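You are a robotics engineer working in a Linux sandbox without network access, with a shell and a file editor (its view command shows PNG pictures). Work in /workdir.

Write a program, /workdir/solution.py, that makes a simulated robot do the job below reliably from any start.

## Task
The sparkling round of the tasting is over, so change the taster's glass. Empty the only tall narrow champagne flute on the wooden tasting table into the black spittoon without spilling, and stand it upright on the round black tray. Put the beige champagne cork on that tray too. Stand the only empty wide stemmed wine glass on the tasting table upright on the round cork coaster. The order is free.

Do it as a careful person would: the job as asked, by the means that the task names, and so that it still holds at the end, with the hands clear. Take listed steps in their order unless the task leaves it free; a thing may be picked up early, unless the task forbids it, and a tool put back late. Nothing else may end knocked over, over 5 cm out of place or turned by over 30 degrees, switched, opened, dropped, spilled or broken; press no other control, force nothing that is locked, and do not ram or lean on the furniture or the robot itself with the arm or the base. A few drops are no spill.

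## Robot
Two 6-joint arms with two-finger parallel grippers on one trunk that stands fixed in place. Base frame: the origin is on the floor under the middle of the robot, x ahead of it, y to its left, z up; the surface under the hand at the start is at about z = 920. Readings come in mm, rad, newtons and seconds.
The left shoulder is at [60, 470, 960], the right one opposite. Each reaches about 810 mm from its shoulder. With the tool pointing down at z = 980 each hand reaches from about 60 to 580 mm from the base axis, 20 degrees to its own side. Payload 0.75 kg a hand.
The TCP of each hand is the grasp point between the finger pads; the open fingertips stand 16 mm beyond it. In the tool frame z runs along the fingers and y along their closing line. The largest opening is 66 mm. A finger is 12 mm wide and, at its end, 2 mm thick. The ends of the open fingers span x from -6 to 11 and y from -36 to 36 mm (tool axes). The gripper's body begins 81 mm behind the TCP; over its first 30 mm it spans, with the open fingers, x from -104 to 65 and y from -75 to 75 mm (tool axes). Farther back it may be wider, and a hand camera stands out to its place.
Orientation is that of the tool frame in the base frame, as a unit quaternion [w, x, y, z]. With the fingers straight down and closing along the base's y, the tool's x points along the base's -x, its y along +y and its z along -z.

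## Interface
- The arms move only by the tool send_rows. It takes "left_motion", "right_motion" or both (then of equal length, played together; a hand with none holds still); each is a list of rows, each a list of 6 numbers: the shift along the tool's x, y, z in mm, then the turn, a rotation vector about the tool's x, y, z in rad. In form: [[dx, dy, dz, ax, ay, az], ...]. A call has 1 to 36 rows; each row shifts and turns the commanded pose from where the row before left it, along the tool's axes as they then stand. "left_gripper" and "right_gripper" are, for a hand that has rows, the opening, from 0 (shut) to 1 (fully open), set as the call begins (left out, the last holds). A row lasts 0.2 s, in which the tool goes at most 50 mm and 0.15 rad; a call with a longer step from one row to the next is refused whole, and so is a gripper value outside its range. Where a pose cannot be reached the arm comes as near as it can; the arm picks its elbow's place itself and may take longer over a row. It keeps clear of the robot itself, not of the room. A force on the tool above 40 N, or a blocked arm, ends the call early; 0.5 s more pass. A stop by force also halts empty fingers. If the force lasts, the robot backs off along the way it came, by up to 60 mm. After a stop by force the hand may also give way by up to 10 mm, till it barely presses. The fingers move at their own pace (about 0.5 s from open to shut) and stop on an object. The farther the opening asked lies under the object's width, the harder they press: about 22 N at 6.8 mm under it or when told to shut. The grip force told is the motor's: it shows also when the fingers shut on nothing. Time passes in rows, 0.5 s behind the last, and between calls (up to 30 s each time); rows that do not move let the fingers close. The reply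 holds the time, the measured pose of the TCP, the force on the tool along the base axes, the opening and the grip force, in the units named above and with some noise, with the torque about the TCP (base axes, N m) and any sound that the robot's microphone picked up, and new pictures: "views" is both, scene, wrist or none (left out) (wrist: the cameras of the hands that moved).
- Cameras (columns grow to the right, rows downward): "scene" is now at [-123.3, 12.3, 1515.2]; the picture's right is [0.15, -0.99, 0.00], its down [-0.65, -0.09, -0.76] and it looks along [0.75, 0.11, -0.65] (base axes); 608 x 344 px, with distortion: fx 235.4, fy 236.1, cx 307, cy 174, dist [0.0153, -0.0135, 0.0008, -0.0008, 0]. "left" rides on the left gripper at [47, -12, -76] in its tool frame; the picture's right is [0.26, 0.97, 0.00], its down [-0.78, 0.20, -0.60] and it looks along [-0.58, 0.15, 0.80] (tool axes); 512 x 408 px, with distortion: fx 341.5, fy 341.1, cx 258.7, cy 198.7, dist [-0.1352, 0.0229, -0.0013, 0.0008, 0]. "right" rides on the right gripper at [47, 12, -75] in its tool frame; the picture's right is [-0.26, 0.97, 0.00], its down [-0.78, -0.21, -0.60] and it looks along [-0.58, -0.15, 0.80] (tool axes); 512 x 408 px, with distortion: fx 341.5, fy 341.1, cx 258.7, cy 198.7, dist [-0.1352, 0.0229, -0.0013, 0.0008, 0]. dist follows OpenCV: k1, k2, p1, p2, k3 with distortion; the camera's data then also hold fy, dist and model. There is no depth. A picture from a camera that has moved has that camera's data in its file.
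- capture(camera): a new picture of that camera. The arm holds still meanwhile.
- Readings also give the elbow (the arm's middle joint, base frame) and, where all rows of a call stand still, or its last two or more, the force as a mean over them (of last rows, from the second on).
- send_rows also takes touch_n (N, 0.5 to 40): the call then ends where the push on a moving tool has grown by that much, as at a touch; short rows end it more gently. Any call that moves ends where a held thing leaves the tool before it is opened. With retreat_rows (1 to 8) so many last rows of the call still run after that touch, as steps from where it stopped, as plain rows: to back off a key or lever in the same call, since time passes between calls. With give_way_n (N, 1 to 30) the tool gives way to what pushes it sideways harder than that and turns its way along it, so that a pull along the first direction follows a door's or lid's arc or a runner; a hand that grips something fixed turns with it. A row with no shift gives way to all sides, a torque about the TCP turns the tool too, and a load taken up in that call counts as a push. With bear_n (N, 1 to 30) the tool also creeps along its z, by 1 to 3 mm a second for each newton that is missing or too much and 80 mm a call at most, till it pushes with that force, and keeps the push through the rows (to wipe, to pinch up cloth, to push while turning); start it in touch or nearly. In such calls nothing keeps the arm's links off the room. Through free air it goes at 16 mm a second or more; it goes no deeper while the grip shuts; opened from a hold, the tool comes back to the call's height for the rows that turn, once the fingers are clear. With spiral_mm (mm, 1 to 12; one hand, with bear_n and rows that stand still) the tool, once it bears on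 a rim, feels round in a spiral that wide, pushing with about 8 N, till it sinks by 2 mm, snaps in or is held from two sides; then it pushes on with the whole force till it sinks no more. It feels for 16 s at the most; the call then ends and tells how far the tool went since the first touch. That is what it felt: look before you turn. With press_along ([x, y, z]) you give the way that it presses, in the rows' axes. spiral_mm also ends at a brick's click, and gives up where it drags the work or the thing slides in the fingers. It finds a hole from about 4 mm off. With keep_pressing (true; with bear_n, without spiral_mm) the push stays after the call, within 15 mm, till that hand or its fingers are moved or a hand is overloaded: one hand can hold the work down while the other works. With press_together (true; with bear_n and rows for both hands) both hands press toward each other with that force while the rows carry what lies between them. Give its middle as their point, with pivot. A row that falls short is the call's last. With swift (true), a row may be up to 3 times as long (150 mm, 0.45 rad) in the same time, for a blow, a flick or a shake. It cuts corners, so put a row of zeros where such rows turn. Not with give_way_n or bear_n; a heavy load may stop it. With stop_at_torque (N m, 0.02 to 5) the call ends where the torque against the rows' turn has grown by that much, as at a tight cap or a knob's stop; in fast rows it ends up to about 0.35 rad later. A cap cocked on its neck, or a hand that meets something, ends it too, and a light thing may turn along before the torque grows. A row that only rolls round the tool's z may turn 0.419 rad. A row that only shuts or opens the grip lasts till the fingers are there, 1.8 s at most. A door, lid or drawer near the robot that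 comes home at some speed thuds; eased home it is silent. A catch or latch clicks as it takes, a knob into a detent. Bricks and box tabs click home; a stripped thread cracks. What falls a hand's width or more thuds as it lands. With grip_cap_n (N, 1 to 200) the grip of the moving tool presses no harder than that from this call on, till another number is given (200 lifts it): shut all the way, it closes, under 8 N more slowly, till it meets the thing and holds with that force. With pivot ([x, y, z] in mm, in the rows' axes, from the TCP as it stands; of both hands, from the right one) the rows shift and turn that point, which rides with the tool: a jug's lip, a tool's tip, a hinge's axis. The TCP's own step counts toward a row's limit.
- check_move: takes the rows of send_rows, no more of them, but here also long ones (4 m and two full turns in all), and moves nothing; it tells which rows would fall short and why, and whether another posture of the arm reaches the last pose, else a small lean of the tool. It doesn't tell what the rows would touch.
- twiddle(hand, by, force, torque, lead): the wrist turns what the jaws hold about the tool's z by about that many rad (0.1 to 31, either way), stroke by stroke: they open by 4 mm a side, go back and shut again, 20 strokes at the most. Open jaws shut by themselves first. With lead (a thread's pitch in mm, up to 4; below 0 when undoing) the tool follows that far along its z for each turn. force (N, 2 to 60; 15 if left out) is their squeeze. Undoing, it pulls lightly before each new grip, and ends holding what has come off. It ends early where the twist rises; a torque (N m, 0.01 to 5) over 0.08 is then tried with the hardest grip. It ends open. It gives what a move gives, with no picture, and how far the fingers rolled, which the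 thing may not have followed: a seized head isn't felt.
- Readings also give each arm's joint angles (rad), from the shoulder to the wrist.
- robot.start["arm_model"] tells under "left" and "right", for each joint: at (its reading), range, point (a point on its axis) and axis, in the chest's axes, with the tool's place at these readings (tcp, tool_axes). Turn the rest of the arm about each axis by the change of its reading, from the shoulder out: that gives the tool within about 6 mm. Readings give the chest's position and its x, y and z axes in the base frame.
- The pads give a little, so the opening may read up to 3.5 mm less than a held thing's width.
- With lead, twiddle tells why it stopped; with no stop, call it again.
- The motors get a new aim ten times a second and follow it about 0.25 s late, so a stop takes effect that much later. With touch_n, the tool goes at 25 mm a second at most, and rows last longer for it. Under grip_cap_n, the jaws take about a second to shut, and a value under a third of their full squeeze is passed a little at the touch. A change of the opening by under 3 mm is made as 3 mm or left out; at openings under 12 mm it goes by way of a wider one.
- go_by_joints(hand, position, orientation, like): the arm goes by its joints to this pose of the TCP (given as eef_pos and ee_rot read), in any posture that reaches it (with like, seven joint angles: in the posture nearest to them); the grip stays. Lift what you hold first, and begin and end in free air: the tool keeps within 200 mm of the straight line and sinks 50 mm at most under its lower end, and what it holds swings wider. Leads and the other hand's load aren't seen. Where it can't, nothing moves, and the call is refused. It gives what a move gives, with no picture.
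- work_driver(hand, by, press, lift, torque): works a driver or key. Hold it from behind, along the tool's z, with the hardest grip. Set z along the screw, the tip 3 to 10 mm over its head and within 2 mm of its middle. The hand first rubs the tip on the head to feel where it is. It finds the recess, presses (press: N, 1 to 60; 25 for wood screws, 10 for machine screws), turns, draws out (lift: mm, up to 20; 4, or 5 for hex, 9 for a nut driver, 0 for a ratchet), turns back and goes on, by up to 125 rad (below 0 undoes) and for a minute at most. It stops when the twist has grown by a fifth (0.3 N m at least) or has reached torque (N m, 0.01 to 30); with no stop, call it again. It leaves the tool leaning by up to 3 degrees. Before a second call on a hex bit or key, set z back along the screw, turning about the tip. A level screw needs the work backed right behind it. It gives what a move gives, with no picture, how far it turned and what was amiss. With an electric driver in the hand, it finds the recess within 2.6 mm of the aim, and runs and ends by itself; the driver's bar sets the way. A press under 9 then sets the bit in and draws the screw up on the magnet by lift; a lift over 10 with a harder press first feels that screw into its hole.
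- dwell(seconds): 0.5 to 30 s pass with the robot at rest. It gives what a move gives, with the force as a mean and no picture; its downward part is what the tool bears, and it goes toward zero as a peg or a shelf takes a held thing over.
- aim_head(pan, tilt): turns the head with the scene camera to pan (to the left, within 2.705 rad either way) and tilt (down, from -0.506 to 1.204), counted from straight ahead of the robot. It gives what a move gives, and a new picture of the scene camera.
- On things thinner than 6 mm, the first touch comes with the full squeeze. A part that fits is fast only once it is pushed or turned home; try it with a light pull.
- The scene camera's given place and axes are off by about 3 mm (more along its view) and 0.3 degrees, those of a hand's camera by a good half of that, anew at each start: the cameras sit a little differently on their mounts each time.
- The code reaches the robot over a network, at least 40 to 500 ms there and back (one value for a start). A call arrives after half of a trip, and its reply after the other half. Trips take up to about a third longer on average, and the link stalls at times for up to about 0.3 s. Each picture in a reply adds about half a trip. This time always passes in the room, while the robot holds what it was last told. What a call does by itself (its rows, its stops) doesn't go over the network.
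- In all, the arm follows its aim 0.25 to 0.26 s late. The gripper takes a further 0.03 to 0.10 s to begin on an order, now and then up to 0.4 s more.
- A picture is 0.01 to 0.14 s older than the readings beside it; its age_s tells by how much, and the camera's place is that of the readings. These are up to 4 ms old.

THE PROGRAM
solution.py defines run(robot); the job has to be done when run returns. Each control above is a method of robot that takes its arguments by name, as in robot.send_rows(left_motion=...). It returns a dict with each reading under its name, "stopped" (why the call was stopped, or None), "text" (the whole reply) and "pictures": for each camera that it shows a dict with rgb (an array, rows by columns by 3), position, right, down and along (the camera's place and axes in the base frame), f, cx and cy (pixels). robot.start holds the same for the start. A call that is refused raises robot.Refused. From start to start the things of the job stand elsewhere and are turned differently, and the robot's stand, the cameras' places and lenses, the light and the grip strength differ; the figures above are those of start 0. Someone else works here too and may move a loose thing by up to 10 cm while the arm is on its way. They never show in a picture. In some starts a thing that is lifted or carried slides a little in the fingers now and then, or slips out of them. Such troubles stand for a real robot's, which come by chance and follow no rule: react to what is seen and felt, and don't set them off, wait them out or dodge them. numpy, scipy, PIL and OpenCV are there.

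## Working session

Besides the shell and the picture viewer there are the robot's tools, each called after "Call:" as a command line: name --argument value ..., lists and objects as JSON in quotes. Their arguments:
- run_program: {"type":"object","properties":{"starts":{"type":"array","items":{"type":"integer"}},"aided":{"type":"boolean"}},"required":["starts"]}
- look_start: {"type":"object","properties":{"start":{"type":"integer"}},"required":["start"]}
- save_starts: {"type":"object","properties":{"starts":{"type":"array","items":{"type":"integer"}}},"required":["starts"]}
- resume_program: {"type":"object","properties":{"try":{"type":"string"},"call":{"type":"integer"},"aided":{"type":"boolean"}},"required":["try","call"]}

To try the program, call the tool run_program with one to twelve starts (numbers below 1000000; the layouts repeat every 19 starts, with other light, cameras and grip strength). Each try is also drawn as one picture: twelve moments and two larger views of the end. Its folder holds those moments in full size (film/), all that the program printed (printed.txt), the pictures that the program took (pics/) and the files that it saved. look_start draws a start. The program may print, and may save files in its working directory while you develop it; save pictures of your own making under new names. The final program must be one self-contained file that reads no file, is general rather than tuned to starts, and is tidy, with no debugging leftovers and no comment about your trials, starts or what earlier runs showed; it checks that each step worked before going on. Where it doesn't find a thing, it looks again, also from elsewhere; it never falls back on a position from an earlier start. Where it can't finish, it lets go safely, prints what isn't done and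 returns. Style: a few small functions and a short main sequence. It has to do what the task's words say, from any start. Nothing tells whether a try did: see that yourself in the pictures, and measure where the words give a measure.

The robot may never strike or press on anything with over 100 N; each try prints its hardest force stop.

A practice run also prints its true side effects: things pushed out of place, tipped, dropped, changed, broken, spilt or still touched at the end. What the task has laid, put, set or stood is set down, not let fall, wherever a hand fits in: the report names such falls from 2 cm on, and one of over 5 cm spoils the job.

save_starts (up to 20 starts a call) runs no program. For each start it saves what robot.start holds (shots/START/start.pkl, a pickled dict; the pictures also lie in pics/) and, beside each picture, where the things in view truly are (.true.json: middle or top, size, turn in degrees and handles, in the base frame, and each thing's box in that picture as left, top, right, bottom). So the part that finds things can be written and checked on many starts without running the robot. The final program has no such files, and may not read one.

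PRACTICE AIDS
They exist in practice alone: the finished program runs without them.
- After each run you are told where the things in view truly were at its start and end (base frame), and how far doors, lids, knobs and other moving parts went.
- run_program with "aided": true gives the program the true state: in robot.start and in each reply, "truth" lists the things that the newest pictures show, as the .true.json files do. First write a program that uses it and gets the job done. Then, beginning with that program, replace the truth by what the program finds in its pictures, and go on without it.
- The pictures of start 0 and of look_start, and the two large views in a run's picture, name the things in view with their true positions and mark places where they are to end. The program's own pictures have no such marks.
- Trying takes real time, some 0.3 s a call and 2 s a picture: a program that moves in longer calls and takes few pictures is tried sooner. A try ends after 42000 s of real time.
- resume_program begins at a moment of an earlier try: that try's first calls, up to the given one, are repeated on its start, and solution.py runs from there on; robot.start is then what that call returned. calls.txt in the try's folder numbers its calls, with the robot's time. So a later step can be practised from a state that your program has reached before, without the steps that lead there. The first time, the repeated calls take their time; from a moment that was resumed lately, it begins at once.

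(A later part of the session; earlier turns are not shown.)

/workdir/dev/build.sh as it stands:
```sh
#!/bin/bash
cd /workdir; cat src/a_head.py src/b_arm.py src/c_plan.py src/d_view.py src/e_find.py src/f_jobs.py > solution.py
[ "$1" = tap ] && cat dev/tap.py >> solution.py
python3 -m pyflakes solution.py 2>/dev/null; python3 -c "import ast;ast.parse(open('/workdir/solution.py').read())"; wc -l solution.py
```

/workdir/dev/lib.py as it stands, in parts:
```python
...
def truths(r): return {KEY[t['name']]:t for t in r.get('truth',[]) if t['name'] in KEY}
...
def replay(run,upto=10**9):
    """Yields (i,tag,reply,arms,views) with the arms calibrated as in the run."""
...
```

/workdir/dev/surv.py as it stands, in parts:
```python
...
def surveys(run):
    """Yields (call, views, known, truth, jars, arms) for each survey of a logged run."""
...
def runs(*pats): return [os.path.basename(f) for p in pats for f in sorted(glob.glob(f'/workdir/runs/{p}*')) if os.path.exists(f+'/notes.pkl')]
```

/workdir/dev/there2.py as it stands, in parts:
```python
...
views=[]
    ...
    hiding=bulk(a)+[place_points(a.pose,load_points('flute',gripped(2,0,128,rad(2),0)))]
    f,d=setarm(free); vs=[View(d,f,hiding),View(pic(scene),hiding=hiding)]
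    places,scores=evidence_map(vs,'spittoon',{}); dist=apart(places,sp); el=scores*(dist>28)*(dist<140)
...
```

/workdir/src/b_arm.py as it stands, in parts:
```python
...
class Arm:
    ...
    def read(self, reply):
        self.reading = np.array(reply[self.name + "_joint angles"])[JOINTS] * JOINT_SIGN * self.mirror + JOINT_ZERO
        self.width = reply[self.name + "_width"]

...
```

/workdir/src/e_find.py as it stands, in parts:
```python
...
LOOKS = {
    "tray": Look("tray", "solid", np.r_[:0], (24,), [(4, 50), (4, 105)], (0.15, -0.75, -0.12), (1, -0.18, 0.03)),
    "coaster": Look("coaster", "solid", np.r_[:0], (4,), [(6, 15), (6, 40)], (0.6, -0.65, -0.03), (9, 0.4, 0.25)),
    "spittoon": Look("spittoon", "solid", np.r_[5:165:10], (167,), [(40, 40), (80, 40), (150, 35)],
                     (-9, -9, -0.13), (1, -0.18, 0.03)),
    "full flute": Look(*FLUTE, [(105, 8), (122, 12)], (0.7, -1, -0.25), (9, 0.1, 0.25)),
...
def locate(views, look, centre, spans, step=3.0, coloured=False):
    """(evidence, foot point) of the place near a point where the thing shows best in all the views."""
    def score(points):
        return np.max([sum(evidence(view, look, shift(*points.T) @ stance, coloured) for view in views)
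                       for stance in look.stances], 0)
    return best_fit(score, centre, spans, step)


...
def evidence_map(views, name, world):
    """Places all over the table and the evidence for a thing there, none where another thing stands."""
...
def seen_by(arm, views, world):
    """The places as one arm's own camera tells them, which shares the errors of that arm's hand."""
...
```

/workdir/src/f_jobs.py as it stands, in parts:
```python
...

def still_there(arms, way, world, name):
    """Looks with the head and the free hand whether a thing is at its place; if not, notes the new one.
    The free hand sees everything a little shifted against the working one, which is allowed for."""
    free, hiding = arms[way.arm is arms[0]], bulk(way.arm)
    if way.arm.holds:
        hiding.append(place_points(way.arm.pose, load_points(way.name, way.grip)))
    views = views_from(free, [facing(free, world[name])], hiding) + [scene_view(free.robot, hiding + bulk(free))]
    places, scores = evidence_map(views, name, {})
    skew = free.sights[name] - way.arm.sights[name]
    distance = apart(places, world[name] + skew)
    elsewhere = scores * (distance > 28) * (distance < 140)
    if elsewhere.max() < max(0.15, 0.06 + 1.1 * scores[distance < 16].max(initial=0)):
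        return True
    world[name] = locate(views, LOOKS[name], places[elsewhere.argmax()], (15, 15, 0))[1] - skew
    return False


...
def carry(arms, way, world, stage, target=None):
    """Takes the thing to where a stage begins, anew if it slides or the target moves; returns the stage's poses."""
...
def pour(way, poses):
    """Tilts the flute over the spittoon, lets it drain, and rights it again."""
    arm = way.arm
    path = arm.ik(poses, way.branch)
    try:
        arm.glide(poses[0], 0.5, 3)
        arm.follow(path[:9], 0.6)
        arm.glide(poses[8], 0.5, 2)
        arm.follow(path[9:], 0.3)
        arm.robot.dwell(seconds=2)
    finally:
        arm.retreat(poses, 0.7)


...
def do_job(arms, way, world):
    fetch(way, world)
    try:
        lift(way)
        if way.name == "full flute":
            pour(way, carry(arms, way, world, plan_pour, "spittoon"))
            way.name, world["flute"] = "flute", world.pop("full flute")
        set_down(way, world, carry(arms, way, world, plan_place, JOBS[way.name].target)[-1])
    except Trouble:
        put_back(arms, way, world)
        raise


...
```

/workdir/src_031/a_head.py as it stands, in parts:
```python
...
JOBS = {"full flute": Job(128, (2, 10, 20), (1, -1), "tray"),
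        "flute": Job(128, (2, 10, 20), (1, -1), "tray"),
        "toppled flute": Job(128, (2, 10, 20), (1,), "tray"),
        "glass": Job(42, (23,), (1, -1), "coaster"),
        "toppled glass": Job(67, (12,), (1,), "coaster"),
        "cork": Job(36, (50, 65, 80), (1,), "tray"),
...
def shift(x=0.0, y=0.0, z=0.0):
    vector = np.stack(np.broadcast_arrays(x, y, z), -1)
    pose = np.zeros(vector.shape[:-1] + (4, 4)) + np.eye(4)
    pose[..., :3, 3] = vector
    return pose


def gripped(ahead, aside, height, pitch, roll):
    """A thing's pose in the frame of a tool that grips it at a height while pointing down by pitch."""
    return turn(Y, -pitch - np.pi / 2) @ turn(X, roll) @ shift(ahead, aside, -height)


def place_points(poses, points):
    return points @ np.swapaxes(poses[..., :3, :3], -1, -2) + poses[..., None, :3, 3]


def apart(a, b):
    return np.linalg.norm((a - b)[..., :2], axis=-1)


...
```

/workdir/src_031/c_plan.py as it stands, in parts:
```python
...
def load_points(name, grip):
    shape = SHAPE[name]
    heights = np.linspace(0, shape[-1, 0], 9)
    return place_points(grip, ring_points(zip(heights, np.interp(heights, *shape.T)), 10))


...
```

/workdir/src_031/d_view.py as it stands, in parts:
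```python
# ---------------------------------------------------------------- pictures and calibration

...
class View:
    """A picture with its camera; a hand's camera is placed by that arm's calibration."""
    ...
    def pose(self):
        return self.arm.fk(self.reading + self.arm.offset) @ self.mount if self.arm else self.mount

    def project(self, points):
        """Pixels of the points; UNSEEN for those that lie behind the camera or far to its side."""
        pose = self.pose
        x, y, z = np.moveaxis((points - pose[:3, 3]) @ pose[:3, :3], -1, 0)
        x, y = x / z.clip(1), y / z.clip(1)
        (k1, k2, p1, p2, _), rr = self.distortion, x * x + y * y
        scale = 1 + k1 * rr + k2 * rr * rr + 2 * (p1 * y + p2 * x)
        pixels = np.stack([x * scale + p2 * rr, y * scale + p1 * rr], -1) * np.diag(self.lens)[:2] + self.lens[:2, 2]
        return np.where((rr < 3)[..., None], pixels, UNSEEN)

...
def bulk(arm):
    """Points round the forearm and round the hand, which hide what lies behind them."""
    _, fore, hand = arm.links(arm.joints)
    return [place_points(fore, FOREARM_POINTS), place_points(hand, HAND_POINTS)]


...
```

```bash
cd /workdir; python3 - <<'E'
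def sub(f,*pairs):
    s=open(f).read()
    for a,b in pairs:
        assert s.count(a)==1,(f,a); s=s.replace(a,b)
    open(f,'w').write(s)
sub('src/f_jobs.py',
('''    places, scores = evidence_map(views, name, {})
    skew = free.sights[name] - way.arm.sights[name]
    distance = apart(places, world[name] + skew)
''','''    views[0].displace(way.arm.sights[name] - free.sights[name])
    places, scores = evidence_map(views, name, {})
    distance = apart(places, world[name])
'''),("(15, 15, 0))[1] - skew\n","(15, 15, 0))[1]\n"))
sub('src/d_view.py',('''    def project(self, points):''','''    def displace(self, vector):
        """Shifts the camera's place, and with it the places of all that it sees."""
        self.mount = self.mount @ np.linalg.inv(self.pose) @ shift(*vector) @ self.pose

    def project(self, points):'''))
E
dev/build.sh; cd dev; cat > skew2.py <<'E'
from surv import *
np.set_printoptions(precision=0,suppress=True,linewidth=200)
RUNS=runs('021','022','023','025','026','029','030','033')[int(sys.argv[1])::2]
rng=np.random.default_rng(1); res={0:[],1:[]}
def verdict(places,scores,p):
    d=apart(places,p); el=scores*(d>28)*(d<140); return el.max()-max(0.15,0.06+1.1*scores[d<16].max(initial=0)),places[el.argmax()]
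for run in RUNS:
    S={i:({h:seen_by(a,views,w) for h,a in A.items()},T) for i,views,known,T,J,A,w in surveys(run)}; TT={}
    for i,tag,r,A,V in replay(run):
        TT.update(truths(r))
        if i in S: own,T=S[i]
        if 'still_there' in tag and V:
            if 'scene' not in V: (h,),P=V.keys(),r['pictures']; o='left' if h=='right' else 'right'; rd=A[h].reading; continue
            name,thing=('spittoon','flute') if tag.startswith('full') else ('coaster','glass') if 'glass' in tag else ('tray',tag.split(' carry')[0].split()[-1])
            if thing not in JOBS: continue
            mv=np.subtract(TT[name]['centre'],T[name]['centre'])*[1,1,0]; a=A[o]
            hid=bulk(a)+[place_points(a.pose,load_points(thing,gripped(2,0,JOBS[thing].height,np.arcsin(-a.pose[2,2]),0)))]
            sv=View(r['pictures']['scene'],hiding=hid+bulk(A[h])); keep=A[h].reading; A[h].reading=rd
            ang=rng.uniform(0,7); fake=rng.uniform(45,100)*np.array([np.cos(ang),np.sin(ang),0])
            for new in (0,1):
                v=View(P[h],A[h],hid)
                if new: v.displace(own[o][name]-own[h][name])
                places,scores=evidence_map([v,sv],name,{}); p=own[o][name]+mv
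                m0,_=verdict(places,scores,p); m1,q=verdict(places,scores,p+fake)
                e=apart(locate([v,sv],LOOKS[name],q,(15,15,0))[1],p) if m1>0 else np.nan
                res[new].append((m0,m1,e))
                if new and (m0>-0.08 or m1<0 or e>16): print(run,i,name,'unmoved margin %.2f moved margin %.2f err %.0f'%(m0,m1,e),'| old %.2f %.2f %.0f'%res[0][-1])
            A[h].reading=keep
for k,v in res.items():
    v=np.array(v); print('new' if k else 'old',len(v),'false moves',(v[:,0]>0).sum(),'worst %.2f'%v[:,0].max(),'missed',(v[:,1]<0).sum(),'err mean %.1f max %.1f'%(np.nanmean(v[:,2]),np.nanmax(v[:,2])))
E
export OMP_NUM_THREADS=1; (python3 skew2.py 0 > /tmp/o1.txt 2>&1 & python3 skew2.py 1 > /tmp/o2.txt 2>&1; wait); cat /tmp/o1.txt /tmp/o2.txt | cut -c1-170
sed -i "s/vs=\[View(d,f,hiding),View(pic(scene),hiding=hiding)\]/&; vs[0].displace(sp-seen_by(A['left'],views,w)['spittoon'])/" there2.py; python3 there2.py | tail -4 | cut -c1-130
```

```text
1047 solution.py
021_start10 68 spittoon unmoved margin -0.15 moved margin -0.01 err nan | old -0.15 -0.01 nan
021_start2 136 spittoon unmoved margin -0.13 moved margin -0.02 err nan | old -0.13 -0.02 nan
021_start7 67 spittoon unmoved margin -0.12 moved margin -0.03 err nan | old -0.12 -0.03 nan
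022_start12 117 spittoon unmoved margin -0.10 moved margin -0.10 err nan | old -0.10 -0.10 nan
022_start14 67 spittoon unmoved margin -0.12 moved margin -0.10 err nan | old -0.12 -0.10 nan
025_start207 71 spittoon unmoved margin -0.14 moved margin -0.01 err nan | old -0.13 -0.01 nan
026_start7 66 spittoon unmoved margin -0.12 moved margin -0.02 err nan | old -0.12 -0.02 nan
old 54 false moves 0 worst -0.10 missed 7 err mean 7.9 max 18.8
new 54 false moves 0 worst -0.10 missed 7 err mean 3.2 max 11.5
021_start11 194 spittoon unmoved margin -0.15 moved margin -0.13 err nan | old -0.19 0.02 9
021_start5 135 spittoon unmoved margin -0.15 moved margin -0.03 err nan | old -0.15 -0.03 nan
022_start16 72 spittoon unmoved margin -0.12 moved margin -0.02 err nan | old -0.12 -0.02 nan
029_start204 66 spittoon unmoved margin -0.13 moved margin -0.06 err nan | old -0.13 -0.06 nan
old 51 false moves 0 worst -0.09 missed 3 err mean 9.5 max 20.6
new 51 false moves 0 worst -0.12 missed 4 err mean 3.8 max 12.0
296_right 1 hand [ 417.2   74.9 1153.3] here 0.314 else 0.075 [572.  48. 920.] -> 0.27 [555.1  65.6 920. ] best 0.314 [544.  64. 9
296_right -1 hand [ 414.1   75.2 1154. ] here 0.314 else 0.075 [572.  48. 920.] -> 0.27 [555.1  65.6 920. ] best 0.314 [544.  64. 
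303_right 1 hand [ 445.4   91.4 1144.9] here 0.204 else 0.02 [576.  52. 920.] -> 0.18 [558.4  69.6 920. ] best 0.204 [548.  64. 92
303_right -1 hand [ 442.4   92.2 1145.4] here 0.199 else 0.037 [576.  52. 920.] -> 0.17 [558.4  69.6 920. ] best 0.199 [548.  64. 
```

```bash
cd /workdir; grep -H "EVENT\|MOVED" runs/*/printed.txt | sed 's#runs/##; s#/printed.txt##' | cut -c1-170 | head -50; grep -l "not where it was seen" runs/*/printed.txt | cut -d/ -f2 | tr '\n' ' '; ls runs | wc -l
```

```text
015_start108:EVENT 35 flute near flute [321.0, -26.0, 1028.0] [314.0, -17.0, 1030.0] 3
015_start108:EVENT 44 flute lifted coaster [320.0, 97.0, 923.0] [327.0, 125.0, 923.0] 0
015_start108:EVENT 56 poured tray [473.0, -241.0, 932.0] [477.0, -252.0, 932.0] 0
015_start108:EVENT 57 poured tray [477.0, -252.0, 932.0] [467.0, -233.0, 932.0] 0
015_start108:EVENT 60 flute above tray [467.0, -233.0, 932.0] [459.0, -205.0, 932.0] 0
017_start108:EVENT 55 cork fetch tray [473.0, -241.0, 932.0] [531.0, -256.0, 932.0] 0
017_start108:EVENT 56 cork fetch tray [531.0, -256.0, 932.0] [541.0, -259.0, 932.0] 0
023_start1:  MOVED 68 spittoon [620. 214.] [612.0, 205.0, 1003.0]
023_start1:  MOVED 152 coaster [346. 230.] [349.0, 230.0, 923.0]
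023_start18:EVENT 74 full flute pour spittoon [622.0, -128.0, 1003.0] [617.0, -120.0, 1015.0] 19
023_start18:EVENT 75 full flute pour spittoon [617.0, -120.0, 1015.0] [647.0, -112.0, 1003.0] 0
023_start18:EVENT 199 cork fetch glass [332.0, -152.0, 961.0] [341.0, -138.0, 961.0] 89
023_start18:EVENT 203 cork fetch/withdraw glass [341.0, -137.0, 961.0] [310.0, -190.0, 957.0] 83
023_start18:EVENT 261 fallen cork fetch glass [310.0, -190.0, 957.0] [308.0, -179.0, 958.0] 83
023_start18:EVENT 264 fallen cork fetch/withdraw glass [308.0, -178.0, 958.0] [296.0, -207.0, 1223.0] 83
023_start18:EVENT 265 fallen cork fetch/withdraw/park glass [296.0, -207.0, 1223.0] [391.0, -523.0, 1260.0] 85
023_start18:EVENT 313 fallen cork fetch glass [394.0, -521.0, 1260.0] [286.0, -205.0, 1232.0] 82
023_start18:EVENT 314 fallen cork fetch glass [286.0, -205.0, 1232.0] [290.0, -208.0, 1020.0] 83
023_start18:EVENT 318 fallen cork fetch glass [287.0, -208.0, 1016.0] [303.0, -194.0, 978.0] 83
023_start18:EVENT 321 fallen cork fetch glass [303.0, -196.0, 975.0] [308.0, -176.0, 957.0] 82
023_start18:EVENT 324 fallen cork fetch/withdraw glass [308.0, -175.0, 957.0] [298.0, -206.0, 1225.0] 82
023_start18:EVENT 325 fallen cork fetch/withdraw/park glass [298.0, -206.0, 1225.0] [395.0, -524.0, 1261.0] 84
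023_start18:EVENT 372 fallen cork fetch/park glass [397.0, -520.0, 1258.0] [394.0, -522.0, 1268.0] 84
023_start18:EVENT 373 fallen cork fetch glass [394.0, -522.0, 1268.0] [291.0, -201.0, 1226.0] 81
023_start18:EVENT 374 fallen cork fetch glass [291.0, -201.0, 1226.0] [292.0, -204.0, 1021.0] 83
023_start18:EVENT 379 fallen cork fetch glass [291.0, -204.0, 1020.0] [308.0, -190.0, 978.0] 83
023_start18:EVENT 382 fallen cork fetch glass [306.0, -193.0, 978.0] [311.0, -171.0, 957.0] 82
023_start18:EVENT 385 fallen cork fetch/withdraw glass [311.0, -171.0, 957.0] [308.0, -182.0, 957.0] 82
023_start18:EVENT 440 fallen cork fetch glass [308.0, -182.0, 957.0] [315.0, -166.0, 957.0] 83
023_start3:  MOVED 68 coaster [292. 194.] [290.0, 190.0, 923.0]
023_start3:  MOVED 258 spittoon [506.  25.] [505.0, 25.0, 1003.0]
023_start4:  MOVED 202 coaster [288. 381.] [292.0, 384.0, 923.0]
023_start4:EVENT 335 fallen cork set_down/withdraw/grip flute [538.0, -36.0, 1032.0] [530.0, -32.0, 1032.0] 0
023_start4:EVENT 335 fallen cork set_down/withdraw/grip tray [516.0, -78.0, 932.0] [506.0, -73.0, 932.0] 0
026_start13:EVENT 306 glass lift spittoon [538.0, 47.0, 1003.0] [550.0, 46.0, 1003.0] 0
018_start2 018_start9 024_start207 026_start3 103
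```

```bash
cd /workdir; python3 - <<'E'
s=open('src/f_jobs.py').read()
a='''            pour(way, carry('''
assert s.count(a)==1
s=s.replace(a,'''            still_there(arms, way, world, "spittoon")  # from nearer by, the flute may hide it
'''+a)
open('src/f_jobs.py','w').write(s)
E
cat > dev/inject3.py <<'E'

_lift=lift; _fetch=fetch; _W={}
def fetch(way,world): _W['w']=world; _fetch(way,world)
def lift(way):
    _lift(way); w=_W['w']; t={'full flute':'spittoon','glass':'coaster','cork':'tray'}.get(way.name)
    if t and t not in _W:
        _W[t]=1; d={'spittoon':(-55,-50,0),'coaster':(45,-45,0),'tray':(-40,60,0)}[t]; w[t]=w[t]+d; print('  INJECT',t,d)
E
dev/build.sh tap; cat dev/inject3.py >> solution.py; awk 'length>120' src/*.py
```

```text
1100 solution.py
```

Call:
run_program --starts '[12,14,236]' --aided true

```text
start 12: the program ran to its end; ended at 755 s after 280 calls; force stops 0; side effects: none; picture: runs/034_start12/film.png
truly, at the start (base frame, mm): champagne flute middle [430.0, 105.0, 1028.0], turned 59.0 degrees; spittoon middle [598.0, 156.0, 1003.0], turned 85.0 degrees; round tray middle [496.0, -116.0, 932.0], turned 176.0 degrees; champagne cork middle [282.0, 56.0, 944.0], turned 122.0 degrees; white wine glass middle [412.0, 386.0, 1026.0], turned 132.0 degrees; coaster middle [309.0, 214.0, 923.0], turned 171.0 degrees; jar lid middle [564.0, 485.0, 981.0], turned -94.0 degrees; jar lid middle [560.0, 407.0, 981.0], turned -87.0 degrees; jar lid middle [566.0, 563.0, 981.0], turned -92.0 degrees; aroma jar middle [564.0, 485.0, 952.0], turned -94.0 degrees; aroma jar middle [560.0, 407.0, 952.0], turned -87.0 degrees; jar lid middle [562.0, 329.0, 981.0], turned -96.0 degrees; aroma jar middle [566.0,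 563.0, 952.0], turned -92.0 degrees; dark chocolate middle [559.0, -383.0, 933.0], turned -157.0 degrees; jar lid middle [564.0, 641.0, 981.0], turned -101.0 degrees; aroma jar middle [562.0, 329.0, 952.0], turned -96.0 degrees
truly, at the end (base frame, mm): champagne flute middle [434.0, -48.0, 1032.0], turned 14.0 degrees; spittoon middle [598.0, 156.0, 1003.0], turned 85.0 degrees; round tray middle [496.0, -116.0, 932.0], turned 176.0 degrees; champagne cork middle [499.0, -117.0, 948.0], turned 93.0 degrees; white wine glass middle [314.0, 209.0, 1032.0], turned 92.0 degrees; coaster middle [310.0, 213.0, 923.0], turned 171.0 degrees; jar lid middle [564.0, 485.0, 981.0], turned -94.0 degrees; jar lid middle [560.0, 407.0, 981.0], turned -87.0 degrees; jar lid middle [566.0, 563.0, 981.0], turned -92.0 degrees; jar lid middle [562.0, 329.0, 981.0], turned -96.0 degrees; aroma jar middle [564.0, 485.0, 952.0], turned -94.0 degrees; aroma jar middle [560.0, 407.0, 952.0], turned -87.0 degrees; jar lid middle [564.0, 641.0, 981.0], turned -101.0 degrees; aroma jar middle [566.0, 563.0, 952.0], turned -92.0 degrees; dark chocolate middle [559.0, -383.0, 933.0], turned -157.0 degrees; aroma jar middle [562.0, 329.0, 952.0], turned -96.0 degrees
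truly, parts that move: right table drawer slides from 0 (shut) to 340 (open) mm: 0 at the start, 0 to 0 on the way, 0 at the end; left table drawer slides from 0 (shut) to 340 (open) mm: 0 at the start, 0 to 0 on the way, 0 at the end
S48 j4 todo full flute glass cork skew [-3. 13.] [-4. 10.] [-5.  8.]
  INJECT tray (-40, 60, 0)
  MOVED 72 tray [ 500. -120.] [496.0, -116.0, 932.0]
S121 j4 todo full flute glass skew [-3. 13.] [-6.  9.] [-4.  8.]
  INJECT spittoon (-55, -50, 0)
  MOVED 141 spittoon [596. 162.] [598.0, 156.0, 1003.0]
S214 j4 flute[ 6. -2.] todo glass skew [-4. 10.] [-3.  6.] [-5.  6.]
  INJECT coaster (45, -45, 0)
  MOVED 232 coaster [312. 214.] [309.0, 214.0, 923.0]
S281 j4 flute[ 6. -2.] todo skew [-4. 12.] [-2.  6.] [-5.  8.]
Not done: nothing - not found: nothing
calls 281 cpu 123

start 14: the program ran to its end; ended at 795 s after 274 calls; force stops 0; side effects: none; picture: runs/034_start14/film.png
truly, at the start (base frame, mm): champagne flute middle [445.0, 149.0, 1028.0], turned -165.0 degrees; spittoon middle [633.0, 177.0, 1003.0], turned 5.0 degrees; round tray middle [573.0, -96.0, 932.0], turned -82.0 degrees; champagne cork middle [320.0, 94.0, 944.0], turned -6.0 degrees; white wine glass middle [452.0, 413.0, 1026.0], turned -65.0 degrees; coaster middle [314.0, 300.0, 923.0], turned -178.0 degrees; jar lid middle [560.0, 436.0, 981.0], turned -87.0 degrees; jar lid middle [564.0, 514.0, 981.0], turned -94.0 degrees; jar lid middle [562.0, 358.0, 981.0], turned -96.0 degrees; aroma jar middle [560.0, 436.0, 952.0], turned -87.0 degrees; jar lid middle [566.0, 592.0, 981.0], turned -92.0 degrees; aroma jar middle [564.0, 514.0, 952.0], turned -94.0 degrees; aroma jar middle [562.0, 358.0, 952.0], turned -96.0 degrees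; tumbler middle [570.0, -580.0, 966.0], turned -90.0 degrees; dark chocolate middle [559.0, -354.0, 933.0], turned -157.0 degrees; aroma jar middle [566.0, 592.0, 952.0], turned -92.0 degrees
truly, at the end (base frame, mm): champagne flute middle [554.0, -58.0, 1032.0], turned -172.0 degrees; spittoon middle [633.0, 177.0, 1003.0], turned 5.0 degrees; round tray middle [573.0, -96.0, 932.0], turned -82.0 degrees; champagne cork middle [531.0, -164.0, 948.0], turned -55.0 degrees; white wine glass middle [312.0, 309.0, 1032.0], turned -75.0 degrees; coaster middle [315.0, 299.0, 923.0], turned -178.0 degrees; jar lid middle [560.0, 436.0, 981.0], turned -87.0 degrees; jar lid middle [564.0, 514.0, 981.0], turned -94.0 degrees; jar lid middle [562.0, 358.0, 981.0], turned -96.0 degrees; jar lid middle [566.0, 592.0, 981.0], turned -92.0 degrees; aroma jar middle [560.0, 436.0, 952.0], turned -87.0 degrees; aroma jar middle [564.0, 514.0, 952.0], turned -94.0 degrees; tumbler middle [570.0, -580.0, 966.0], turned -90.0 degrees; aroma jar middle [562.0, 358.0, 952.0], turned -96.0 degrees; aroma jar middle [566.0, 592.0, 952.0], turned -92.0 degrees; jar lid middle [564.0, 670.0, 981.0], turned -101.0 degrees
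truly, parts that move: left table drawer slides from 0 (shut) to 340 (open) mm: 0 at the start, 0 to 0 on the way, 0 at the end; right table drawer slides from 0 (shut) to 340 (open) mm: 0 at the start, 0 to 0 on the way, 0 at the end
S48 j2 coaster[ 1. -6.] spittoon[-2. -5.] glass[ 1. -6.] todo full flute glass cork skew [ 5. -7.] [ 1. -8.] [  3. -10.]
  H 61 full flute l [-1. -9.  0.] t 1 w 52.5 d 5
  INJECT spittoon (-55, -50, 0)
  MOVED 65 spittoon [636. 169.] [633.0, 177.0, 1003.0]
  H 68 full flute l [-3. -8. -3.] t 2 w 52.5 d 3
  H 82 flute l [-5. -8. -4.] t 1 w 52.1 d 1
S138 j3 coaster[ 1. -6.] spittoon[ 0. -5.] glass[ 2. -7.] todo glass cork skew [ 6. -8.] [  2. -12.] [0. 0.]
  H 149 glass l [-0. -9.  4.] t 1 w 7.3 d 0
  INJECT coaster (45, -45, 0)
  H 151 glass l [-2. -8.  3.] t 0 w 7.3 d 0
  MOVED 155 coaster [311. 304.] [314.0, 300.0, 923.0]
  H 157 glass l [-3. -7.  2.] t 0 w 7.0 d 0
S203 j3 spittoon[-2. -5.] glass[ 1. -6.] cork[-2. -5.] todo cork skew [ 6. -7.] [ 4. -9.] [-0. -0.]
  INJECT tray (-40, 60, 0)
  MOVED 226 tray [569. -97.] [573.0, -96.0, 932.0]
S275 j3 coaster[ 1. -5.] glass[ 1. -6.] todo skew [ 4. -6.] [  2. -11.] [ 0. -0.]
Not done: nothing - not found: nothing
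calls 275 cpu 119

start 236: the program ran to its end; ended at 805 s after 271 calls; force stops 0; side effects: none; picture: runs/034_start236/film.png
truly, at the start (base frame, mm): champagne flute middle [286.0, 46.0, 1028.0], turned 171.0 degrees; spittoon middle [561.0, 76.0, 1003.0], turned 79.0 degrees; round tray middle [505.0, -191.0, 932.0], turned 93.0 degrees; champagne cork middle [260.0, -105.0, 944.0], turned 5.0 degrees; white wine glass middle [408.0, 395.0, 1026.0], turned 58.0 degrees; coaster middle [397.0, 162.0, 923.0], turned -164.0 degrees; jar lid middle [564.0, 431.0, 981.0], turned -94.0 degrees; jar lid middle [566.0, 509.0, 981.0], turned -92.0 degrees; jar lid middle [560.0, 353.0, 981.0], turned -87.0 degrees; jar lid middle [564.0, 587.0, 981.0], turned -101.0 degrees; aroma jar middle [564.0, 431.0, 952.0], turned -94.0 degrees; aroma jar middle [566.0, 509.0, 952.0], turned -92.0 degrees; dark chocolate middle [559.0, -437.0, 933.0], turned -157.0 degrees; aroma jar middle [560.0, 353.0, 952.0], turned -87.0 degrees; dark chocolate middle [571.0, -407.0, 933.0], turned 109.0 degrees; aroma jar middle [564.0, 587.0, 952.0], turned -101.0 degrees
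truly, at the end (base frame, mm): champagne flute middle [461.0, -183.0, 1033.0], turned 175.0 degrees; spittoon middle [561.0, 76.0, 1003.0], turned 79.0 degrees; round tray middle [505.0, -191.0, 932.0], turned 93.0 degrees; champagne cork middle [545.0, -186.0, 948.0], turned -9.0 degrees; white wine glass middle [402.0, 159.0, 1032.0], turned 28.0 degrees; coaster middle [397.0, 162.0, 923.0], turned -164.0 degrees; jar lid middle [564.0, 431.0, 981.0], turned -94.0 degrees; jar lid middle [566.0, 509.0, 981.0], turned -92.0 degrees; jar lid middle [560.0, 353.0, 981.0], turned -87.0 degrees; jar lid middle [564.0, 587.0, 981.0], turned -101.0 degrees; aroma jar middle [564.0, 431.0, 952.0], turned -94.0 degrees; aroma jar middle [566.0, 509.0, 952.0], turned -92.0 degrees; dark chocolate middle [559.0, -437.0, 933.0], turned -157.0 degrees; dark chocolate middle [571.0, -407.0, 933.0], turned 109.0 degrees; aroma jar middle [560.0, 353.0, 952.0], turned -87.0 degrees; aroma jar middle [564.0, 587.0, 952.0], turned -101.0 degrees
truly, parts that move: right table drawer slides from 0 (shut) to 340 (open) mm: 0 at the start, 0 to 0 on the way, 0 at the end; left table drawer slides from 0 (shut) to 340 (open) mm: 0 at the start, 0 to 0 on the way, 0 at the end
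S48 j4 coaster[19. -4.] glass[18. -1.] todo full flute glass cork skew [28. -8.] [ 25. -11.] [ 21. -10.]
  INJECT tray (-40, 60, 0)
  MOVED 69 tray [ 504. -187.] [505.0, -191.0, 932.0]
S118 j4 coaster[19. -5.] glass[16. -1.] todo full flute glass skew [26. -7.] [ 24. -12.] [ 21. -11.]
  INJECT spittoon (-55, -50, 0)
  MOVED 136 spittoon [559.  74.] [561.0, 76.0, 1003.0]
S202 j4 coaster[19. -4.] glass[17. -1.] todo glass skew [26. -9.] [ 24. -12.] [21. -9.]
  H 216 glass l [12. -3.  1.] t 0 w 7.3 d 0
  INJECT coaster (45, -45, 0)
  H 218 glass l [12. -1.  0.] t 1 w 7.3 d 0
  MOVED 222 coaster [413. 156.] [397.0, 162.0, 923.0]
  H 224 glass l [11. -2.  0.] t 0 w 7.3 d 0
S272 j4 coaster[19. -5.] todo skew [26. -8.] [ 23. -12.] [ 22. -10.]
Not done: nothing - not found: nothing
calls 272 cpu 119
```

```bash
cd /workdir; dev/build.sh
```

```text
1048 solution.py
```

```bash
cd /workdir; cp solution.py dev/solution_035.py; grep -c "pickle\|truth\|INJECT" solution.py; python3 -m pyflakes solution.py
```

```text
0
python3.13: No module named pyflakes
```

Call:
run_program --starts '[232,233,234,237,238,239]'

```text
start 232: the program ran to its end; ended at 816 s after 264 calls; force stops 0; side effects: none; picture: runs/035_start232/film.png
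truly, at the start (base frame, mm): champagne flute middle [368.0, 220.0, 1028.0], turned -20.0 degrees; spittoon middle [687.0, 243.0, 1003.0], turned -88.0 degrees; round tray middle [515.0, -79.0, 932.0], turned -167.0 degrees; champagne cork middle [296.0, 41.0, 944.0], turned 164.0 degrees; white wine glass middle [495.0, 214.0, 1026.0], turned -99.0 degrees; coaster middle [292.0, 384.0, 923.0], turned 135.0 degrees; jar lid middle [560.0, 440.0, 981.0], turned -87.0 degrees; jar lid middle [564.0, 518.0, 981.0], turned -94.0 degrees; jar lid middle [562.0, 362.0, 981.0], turned -96.0 degrees; aroma jar middle [560.0, 440.0, 952.0], turned -87.0 degrees; aroma jar middle [564.0, 518.0, 952.0], turned -94.0 degrees; jar lid middle [566.0, 596.0, 981.0], turned -92.0 degrees; aroma jar middle [562.0, 362.0, 952.0], turned -96.0 degrees; tumbler middle [570.0, -580.0, 966.0], turned -90.0 degrees; aroma jar middle [566.0, 596.0, 952.0], turned -92.0 degrees; dark chocolate middle [559.0, -350.0, 933.0], turned -157.0 degrees
truly, at the end (base frame, mm): champagne flute middle [534.0, -36.0, 1032.0], turned -53.0 degrees; spittoon middle [687.0, 243.0, 1003.0], turned -88.0 degrees; round tray middle [515.0, -79.0, 932.0], turned -167.0 degrees; champagne cork middle [452.0, -114.0, 948.0], turned 140.0 degrees; white wine glass middle [294.0, 383.0, 1032.0], turned -41.0 degrees; coaster middle [292.0, 384.0, 923.0], turned 134.0 degrees; jar lid middle [560.0, 440.0, 981.0], turned -87.0 degrees; jar lid middle [564.0, 518.0, 981.0], turned -94.0 degrees; jar lid middle [562.0, 362.0, 981.0], turned -96.0 degrees; jar lid middle [566.0, 596.0, 981.0], turned -92.0 degrees; aroma jar middle [560.0, 440.0, 952.0], turned -87.0 degrees; aroma jar middle [564.0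, 518.0, 952.0], turned -94.0 degrees; tumbler middle [570.0, -580.0, 966.0], turned -90.0 degrees; aroma jar middle [562.0, 362.0, 952.0], turned -96.0 degrees; dark chocolate middle [559.0, -350.0, 933.0], turned -157.0 degrees; aroma jar middle [566.0, 596.0, 952.0], turned -92.0 degrees
truly, parts that move: left table drawer slides from 0 (shut) to 340 (open) mm: 0 at the start, 0 to 0 on the way, 0 at the end; right table drawer slides from 0 (shut) to 340 (open) mm: 0 at the start, 0 to 0 on the way, 0 at the end
Not done: nothing - not found: nothing

start 233: the program ran to its end; ended at 738 s after 261 calls; force stops 0; side effects: none; picture: runs/035_start233/film.png
truly, at the start (base frame, mm): champagne flute middle [418.0, 26.0, 1028.0], turned -110.0 degrees; spittoon middle [586.0, 116.0, 1003.0], turned -14.0 degrees; round tray middle [473.0, -188.0, 932.0], turned -90.0 degrees; champagne cork middle [292.0, 34.0, 944.0], turned 84.0 degrees; white wine glass middle [430.0, 283.0, 1026.0], turned 106.0 degrees; coaster middle [358.0, 146.0, 923.0], turned -88.0 degrees; jar lid middle [566.0, 489.0, 981.0], turned -92.0 degrees; jar lid middle [564.0, 411.0, 981.0], turned -94.0 degrees; jar lid middle [564.0, 567.0, 981.0], turned -101.0 degrees; aroma jar middle [566.0, 489.0, 952.0], turned -92.0 degrees; jar lid middle [560.0, 333.0, 981.0], turned -87.0 degrees; aroma jar middle [564.0, 411.0, 952.0], turned -94.0 degrees; dark chocolate middle [559.0, -457.0, 933.0], turned -157.0 degrees; aroma jar middle [564.0, 567.0, 952.0], turned -101.0 degrees; dark chocolate middle [571.0, -427.0, 933.0], turned 109.0 degrees; aroma jar middle [560.0, 333.0, 952.0], turned -87.0 degrees
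truly, at the end (base frame, mm): champagne flute middle [444.0, -129.0, 1032.0], turned -129.0 degrees; spittoon middle [586.0, 116.0, 1003.0], turned -14.0 degrees; round tray middle [473.0, -188.0, 932.0], turned -90.0 degrees; champagne cork middle [502.0, -187.0, 948.0], turned 45.0 degrees; white wine glass middle [365.0, 148.0, 1032.0], turned 78.0 degrees; coaster middle [358.0, 146.0, 923.0], turned -88.0 degrees; jar lid middle [566.0, 489.0, 981.0], turned -92.0 degrees; jar lid middle [564.0, 411.0, 981.0], turned -94.0 degrees; jar lid middle [564.0, 567.0, 981.0], turned -101.0 degrees; jar lid middle [560.0, 333.0, 981.0], turned -87.0 degrees; dark chocolate middle [559.0, -457.0, 933.0], turned -157.0 degrees; aroma jar middle [566.0, 489.0, 952.0], turned -92.0 degrees; aroma jar middle [564.0, 411.0, 952.0], turned -94.0 degrees; dark chocolate middle [571.0, -427.0, 933.0], turned 109.0 degrees; aroma jar middle [564.0, 567.0, 952.0], turned -101.0 degrees; dark chocolate middle [589.0, -469.0, 933.0], turned -66.0 degrees
truly, parts that move: right table drawer slides from 0 (shut) to 340 (open) mm: 0 at the start, 0 to 0 on the way, 0 at the end; left table drawer slides from 0 (shut) to 340 (open) mm: 0 at the start, 0 to 0 on the way, 0 at the end
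Not done: nothing - not found: nothing

start 234: the program ran to its end; ended at 717 s after 255 calls; force stops 0; side effects: none; picture: runs/035_start234/film.png
truly, at the start (base frame, mm): champagne flute middle [420.0, -55.0, 1028.0], turned -1.0 degrees; spittoon middle [565.0, -109.0, 1003.0], turned -96.0 degrees; round tray middle [439.0, -360.0, 932.0], turned -90.0 degrees; champagne cork middle [260.0, -244.0, 944.0], turned -96.0 degrees; white wine glass middle [373.0, 140.0, 1026.0], turned -77.0 degrees; coaster middle [297.0, -116.0, 923.0], turned 174.0 degrees; jar lid middle [531.0, 395.0, 981.0], turned -101.0 degrees; aroma jar middle [531.0, 395.0, 952.0], turned -101.0 degrees; jar lid middle [533.0, 317.0, 981.0], turned -92.0 degrees; aroma jar middle [533.0, 317.0, 952.0], turned -92.0 degrees; dark chocolate middle [538.0, -599.0, 933.0], turned 109.0 degrees; dark chocolate middle [526.0, -629.0, 933.0], turned -157.0 degrees; small dish middle [547.0, -620.0, 930.0], turned -90.0 degrees; jar lid middle [531.0, 239.0, 981.0], turned -94.0 degrees; dark chocolate middle [568.0, -611.0, 933.0], turned 23.0 degrees; dark chocolate middle [556.0, -641.0, 933.0], turned -66.0 degrees
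truly, at the end (base frame, mm): champagne flute middle [461.0, -311.0, 1032.0], turned -1.0 degrees; spittoon middle [565.0, -109.0, 1003.0], turned -96.0 degrees; round tray middle [439.0, -360.0, 932.0], turned -90.0 degrees; champagne cork middle [400.0, -417.0, 948.0], turned -113.0 degrees; white wine glass middle [304.0, -109.0, 1032.0], turned -115.0 degrees; coaster middle [297.0, -116.0, 923.0], turned 174.0 degrees; jar lid middle [531.0, 395.0, 981.0], turned -101.0 degrees; jar lid middle [533.0, 317.0, 981.0], turned -92.0 degrees; aroma jar middle [531.0, 395.0, 952.0], turned -101.0 degrees; aroma jar middle [533.0, 317.0, 952.0], turned -92.0 degrees; dark chocolate middle [538.0, -599.0, 933.0], turned 109.0 degrees; jar lid middle [531.0, 239.0, 981.0], turned -94.0 degrees; dark chocolate middle [526.0, -629.0, 933.0], turned -157.0 degrees; small dish middle [547.0, -620.0, 930.0], turned -90.0 degrees; dark chocolate middle [568.0, -611.0, 933.0], turned 23.0 degrees; dark chocolate middle [556.0, -641.0, 933.0], turned -66.0 degrees
truly, parts that move: right table drawer slides from 0 (shut) to 340 (open) mm: 0 at the start, 0 to 0 on the way, 0 at the end; left table drawer slides from 0 (shut) to 340 (open) mm: 0 at the start, 0 to 0 on the way, 0 at the end
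Not done: nothing - not found: nothing

start 237: the program ran to its end; ended at 765 s after 255 calls; force stops 0; side effects: none; picture: runs/035_start237/film.png
truly, at the start (base frame, mm): champagne flute middle [412.0, -190.0, 1028.0], turned 5.0 degrees; spittoon middle [579.0, -156.0, 1003.0], turned -173.0 degrees; round tray middle [536.0, -426.0, 932.0], turned -167.0 degrees; champagne cork middle [255.0, -464.0, 944.0], turned -24.0 degrees; white wine glass middle [448.0, 68.0, 1026.0], turned 26.0 degrees; coaster middle [300.0, -123.0, 923.0], turned -4.0 degrees; jar lid middle [564.0, 276.0, 981.0], turned -101.0 degrees; aroma jar middle [564.0, 276.0, 952.0], turned -101.0 degrees; jar lid middle [566.0, 198.0, 981.0], turned -92.0 degrees; right table drawer middle [464.0, -628.0, 799.0], slid to 0.0 (shut 0.0, open 340.0); dark chocolate middle [571.0, -718.0, 933.0], turned 109.0 degrees; aroma jar middle [566.0, 198.0, 952.0], turned -92.0 degrees; dark chocolate middle [559.0, -748.0, 933.0], turned -157.0 degrees
truly, at the end (base frame, mm): champagne flute middle [559.0, -384.0, 1032.0], turned -25.0 degrees; spittoon middle [579.0, -156.0, 1003.0], turned -173.0 degrees; round tray middle [536.0, -426.0, 932.0], turned -167.0 degrees; champagne cork middle [473.0, -465.0, 948.0], turned -81.0 degrees; white wine glass middle [302.0, -124.0, 1032.0], turned -7.0 degrees; coaster middle [300.0, -123.0, 923.0], turned -4.0 degrees; jar lid middle [564.0, 276.0, 981.0], turned -101.0 degrees; aroma jar middle [564.0, 276.0, 952.0], turned -101.0 degrees; jar lid middle [566.0, 198.0, 981.0], turned -92.0 degrees
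truly, parts that move: right table drawer slides from 0 (shut) to 340 (open) mm: 0 at the start, 0 to 0 on the way, 0 at the end; left table drawer slides from 0 (shut) to 340 (open) mm: 0 at the start, 0 to 0 on the way, 0 at the end
Not done: nothing - not found: nothing

start 238: the program ran to its end; ended at 720 s after 264 calls; force stops 0; side effects: none; picture: runs/035_start238/film.png
truly, at the start (base frame, mm): champagne flute middle [336.0, 131.0, 1028.0], turned 61.0 degrees; spittoon middle [641.0, 234.0, 1003.0], turned 170.0 degrees; round tray middle [473.0, -85.0, 932.0], turned -90.0 degrees; champagne cork middle [418.0, 94.0, 944.0], turned -168.0 degrees; white wine glass middle [363.0, 390.0, 1026.0], turned -104.0 degrees; coaster middle [408.0, 262.0, 923.0], turned 76.0 degrees; jar lid middle [560.0, 436.0, 981.0], turned -87.0 degrees; jar lid middle [564.0, 514.0, 981.0], turned -94.0 degrees; jar lid middle [562.0, 358.0, 981.0], turned -96.0 degrees; aroma jar middle [560.0, 436.0, 952.0], turned -87.0 degrees; jar lid middle [566.0, 592.0, 981.0], turned -92.0 degrees; aroma jar middle [564.0, 514.0, 952.0], turned -94.0 degrees; aroma jar middle [562.0, 358.0, 952.0], turned -96.0 degrees; tumbler middle [570.0, -580.0, 966.0], turned -90.0 degrees; aroma jar middle [566.0, 592.0, 952.0], turned -92.0 degrees; dark chocolate middle [559.0, -354.0, 933.0], turned -157.0 degrees
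truly, at the end (base frame, mm): champagne flute middle [440.0, -78.0, 1032.0], turned 57.0 degrees; spittoon middle [641.0, 234.0, 1003.0], turned 170.0 degrees; round tray middle [473.0, -85.0, 932.0], turned -90.0 degrees; champagne cork middle [476.0, -8.0, 948.0], turned 177.0 degrees; white wine glass middle [412.0, 265.0, 1032.0], turned -122.0 degrees; coaster middle [408.0, 262.0, 923.0], turned 75.0 degrees; jar lid middle [560.0, 436.0, 981.0], turned -87.0 degrees; jar lid middle [564.0, 514.0, 981.0], turned -94.0 degrees; jar lid middle [562.0, 358.0, 981.0], turned -96.0 degrees; jar lid middle [566.0, 592.0, 981.0], turned -92.0 degrees; aroma jar middle [560.0, 436.0, 952.0], turned -87.0 degrees; aroma jar middle [564.0, 514.0, 952.0], turned -94.0 degrees; aroma jar middle [562.0, 358.0, 952.0], turned -96.0 degrees; tumbler middle [570.0, -580.0, 966.0], turned -90.0 degrees; aroma jar middle [566.0, 592.0, 952.0], turned -92.0 degrees; jar lid middle [564.0, 670.0, 981.0], turned -101.0 degrees
truly, parts that move: left table drawer slides from 0 (shut) to 340 (open) mm: 0 at the start, 0 to 0 on the way, 0 at the end; right table drawer slides from 0 (shut) to 340 (open) mm: 0 at the start, 0 to 0 on the way, 0 at the end
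Not done: nothing - not found: nothing

start 239: the program ran to its end; ended at 759 s after 259 calls; force stops 0; side effects: none; picture: runs/035_start239/film.png
truly, at the start (base frame, mm): champagne flute middle [283.0, 82.0, 1028.0], turned -75.0 degrees; spittoon middle [458.0, 73.0, 1003.0], turned 12.0 degrees; round tray middle [506.0, -173.0, 932.0], turned 92.0 degrees; champagne cork middle [282.0, -11.0, 944.0], turned -53.0 degrees; white wine glass middle [384.0, 343.0, 1026.0], turned -150.0 degrees; coaster middle [281.0, 206.0, 923.0], turned 98.0 degrees; jar lid middle [566.0, 484.0, 981.0], turned -92.0 degrees; jar lid middle [564.0, 406.0, 981.0], turned -94.0 degrees; jar lid middle [564.0, 562.0, 981.0], turned -101.0 degrees; aroma jar middle [566.0, 484.0, 952.0], turned -92.0 degrees; jar lid middle [560.0, 328.0, 981.0], turned -87.0 degrees; dark chocolate middle [559.0, -462.0, 933.0], turned -157.0 degrees; aroma jar middle [564.0, 406.0, 952.0], turned -94.0 degrees; aroma jar middle [564.0, 562.0, 952.0], turned -101.0 degrees; dark chocolate middle [571.0, -432.0, 933.0], turned 109.0 degrees; aroma jar middle [560.0, 328.0, 952.0], turned -87.0 degrees
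truly, at the end (base frame, mm): champagne flute middle [482.0, -207.0, 1032.0], turned -81.0 degrees; spittoon middle [458.0, 73.0, 1003.0], turned 12.0 degrees; round tray middle [506.0, -173.0, 932.0], turned 92.0 degrees; champagne cork middle [525.0, -140.0, 948.0], turned -96.0 degrees; white wine glass middle [281.0, 200.0, 1032.0], turned -176.0 degrees; coaster middle [282.0, 205.0, 923.0], turned 98.0 degrees; jar lid middle [566.0, 484.0, 981.0], turned -92.0 degrees; jar lid middle [564.0, 406.0, 981.0], turned -94.0 degrees; jar lid middle [564.0, 562.0, 981.0], turned -101.0 degrees; jar lid middle [560.0, 328.0, 981.0], turned -87.0 degrees; aroma jar middle [566.0, 484.0, 952.0], turned -92.0 degrees; aroma jar middle [564.0, 406.0, 952.0], turned -94.0 degrees; dark chocolate middle [559.0, -462.0, 933.0], turned -157.0 degrees; aroma jar middle [564.0, 562.0, 952.0], turned -101.0 degrees; dark chocolate middle [571.0, -432.0, 933.0], turned 109.0 degrees; dark chocolate middle [589.0, -474.0, 933.0], turned -66.0 degrees
truly, parts that move: right table drawer slides from 0 (shut) to 340 (open) mm: 0 at the start, 0 to 0 on the way, 0 at the end; left table drawer slides from 0 (shut) to 340 (open) mm: 0 at the start, 0 to 0 on the way, 0 at the end
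Not done: nothing - not found: nothing
```

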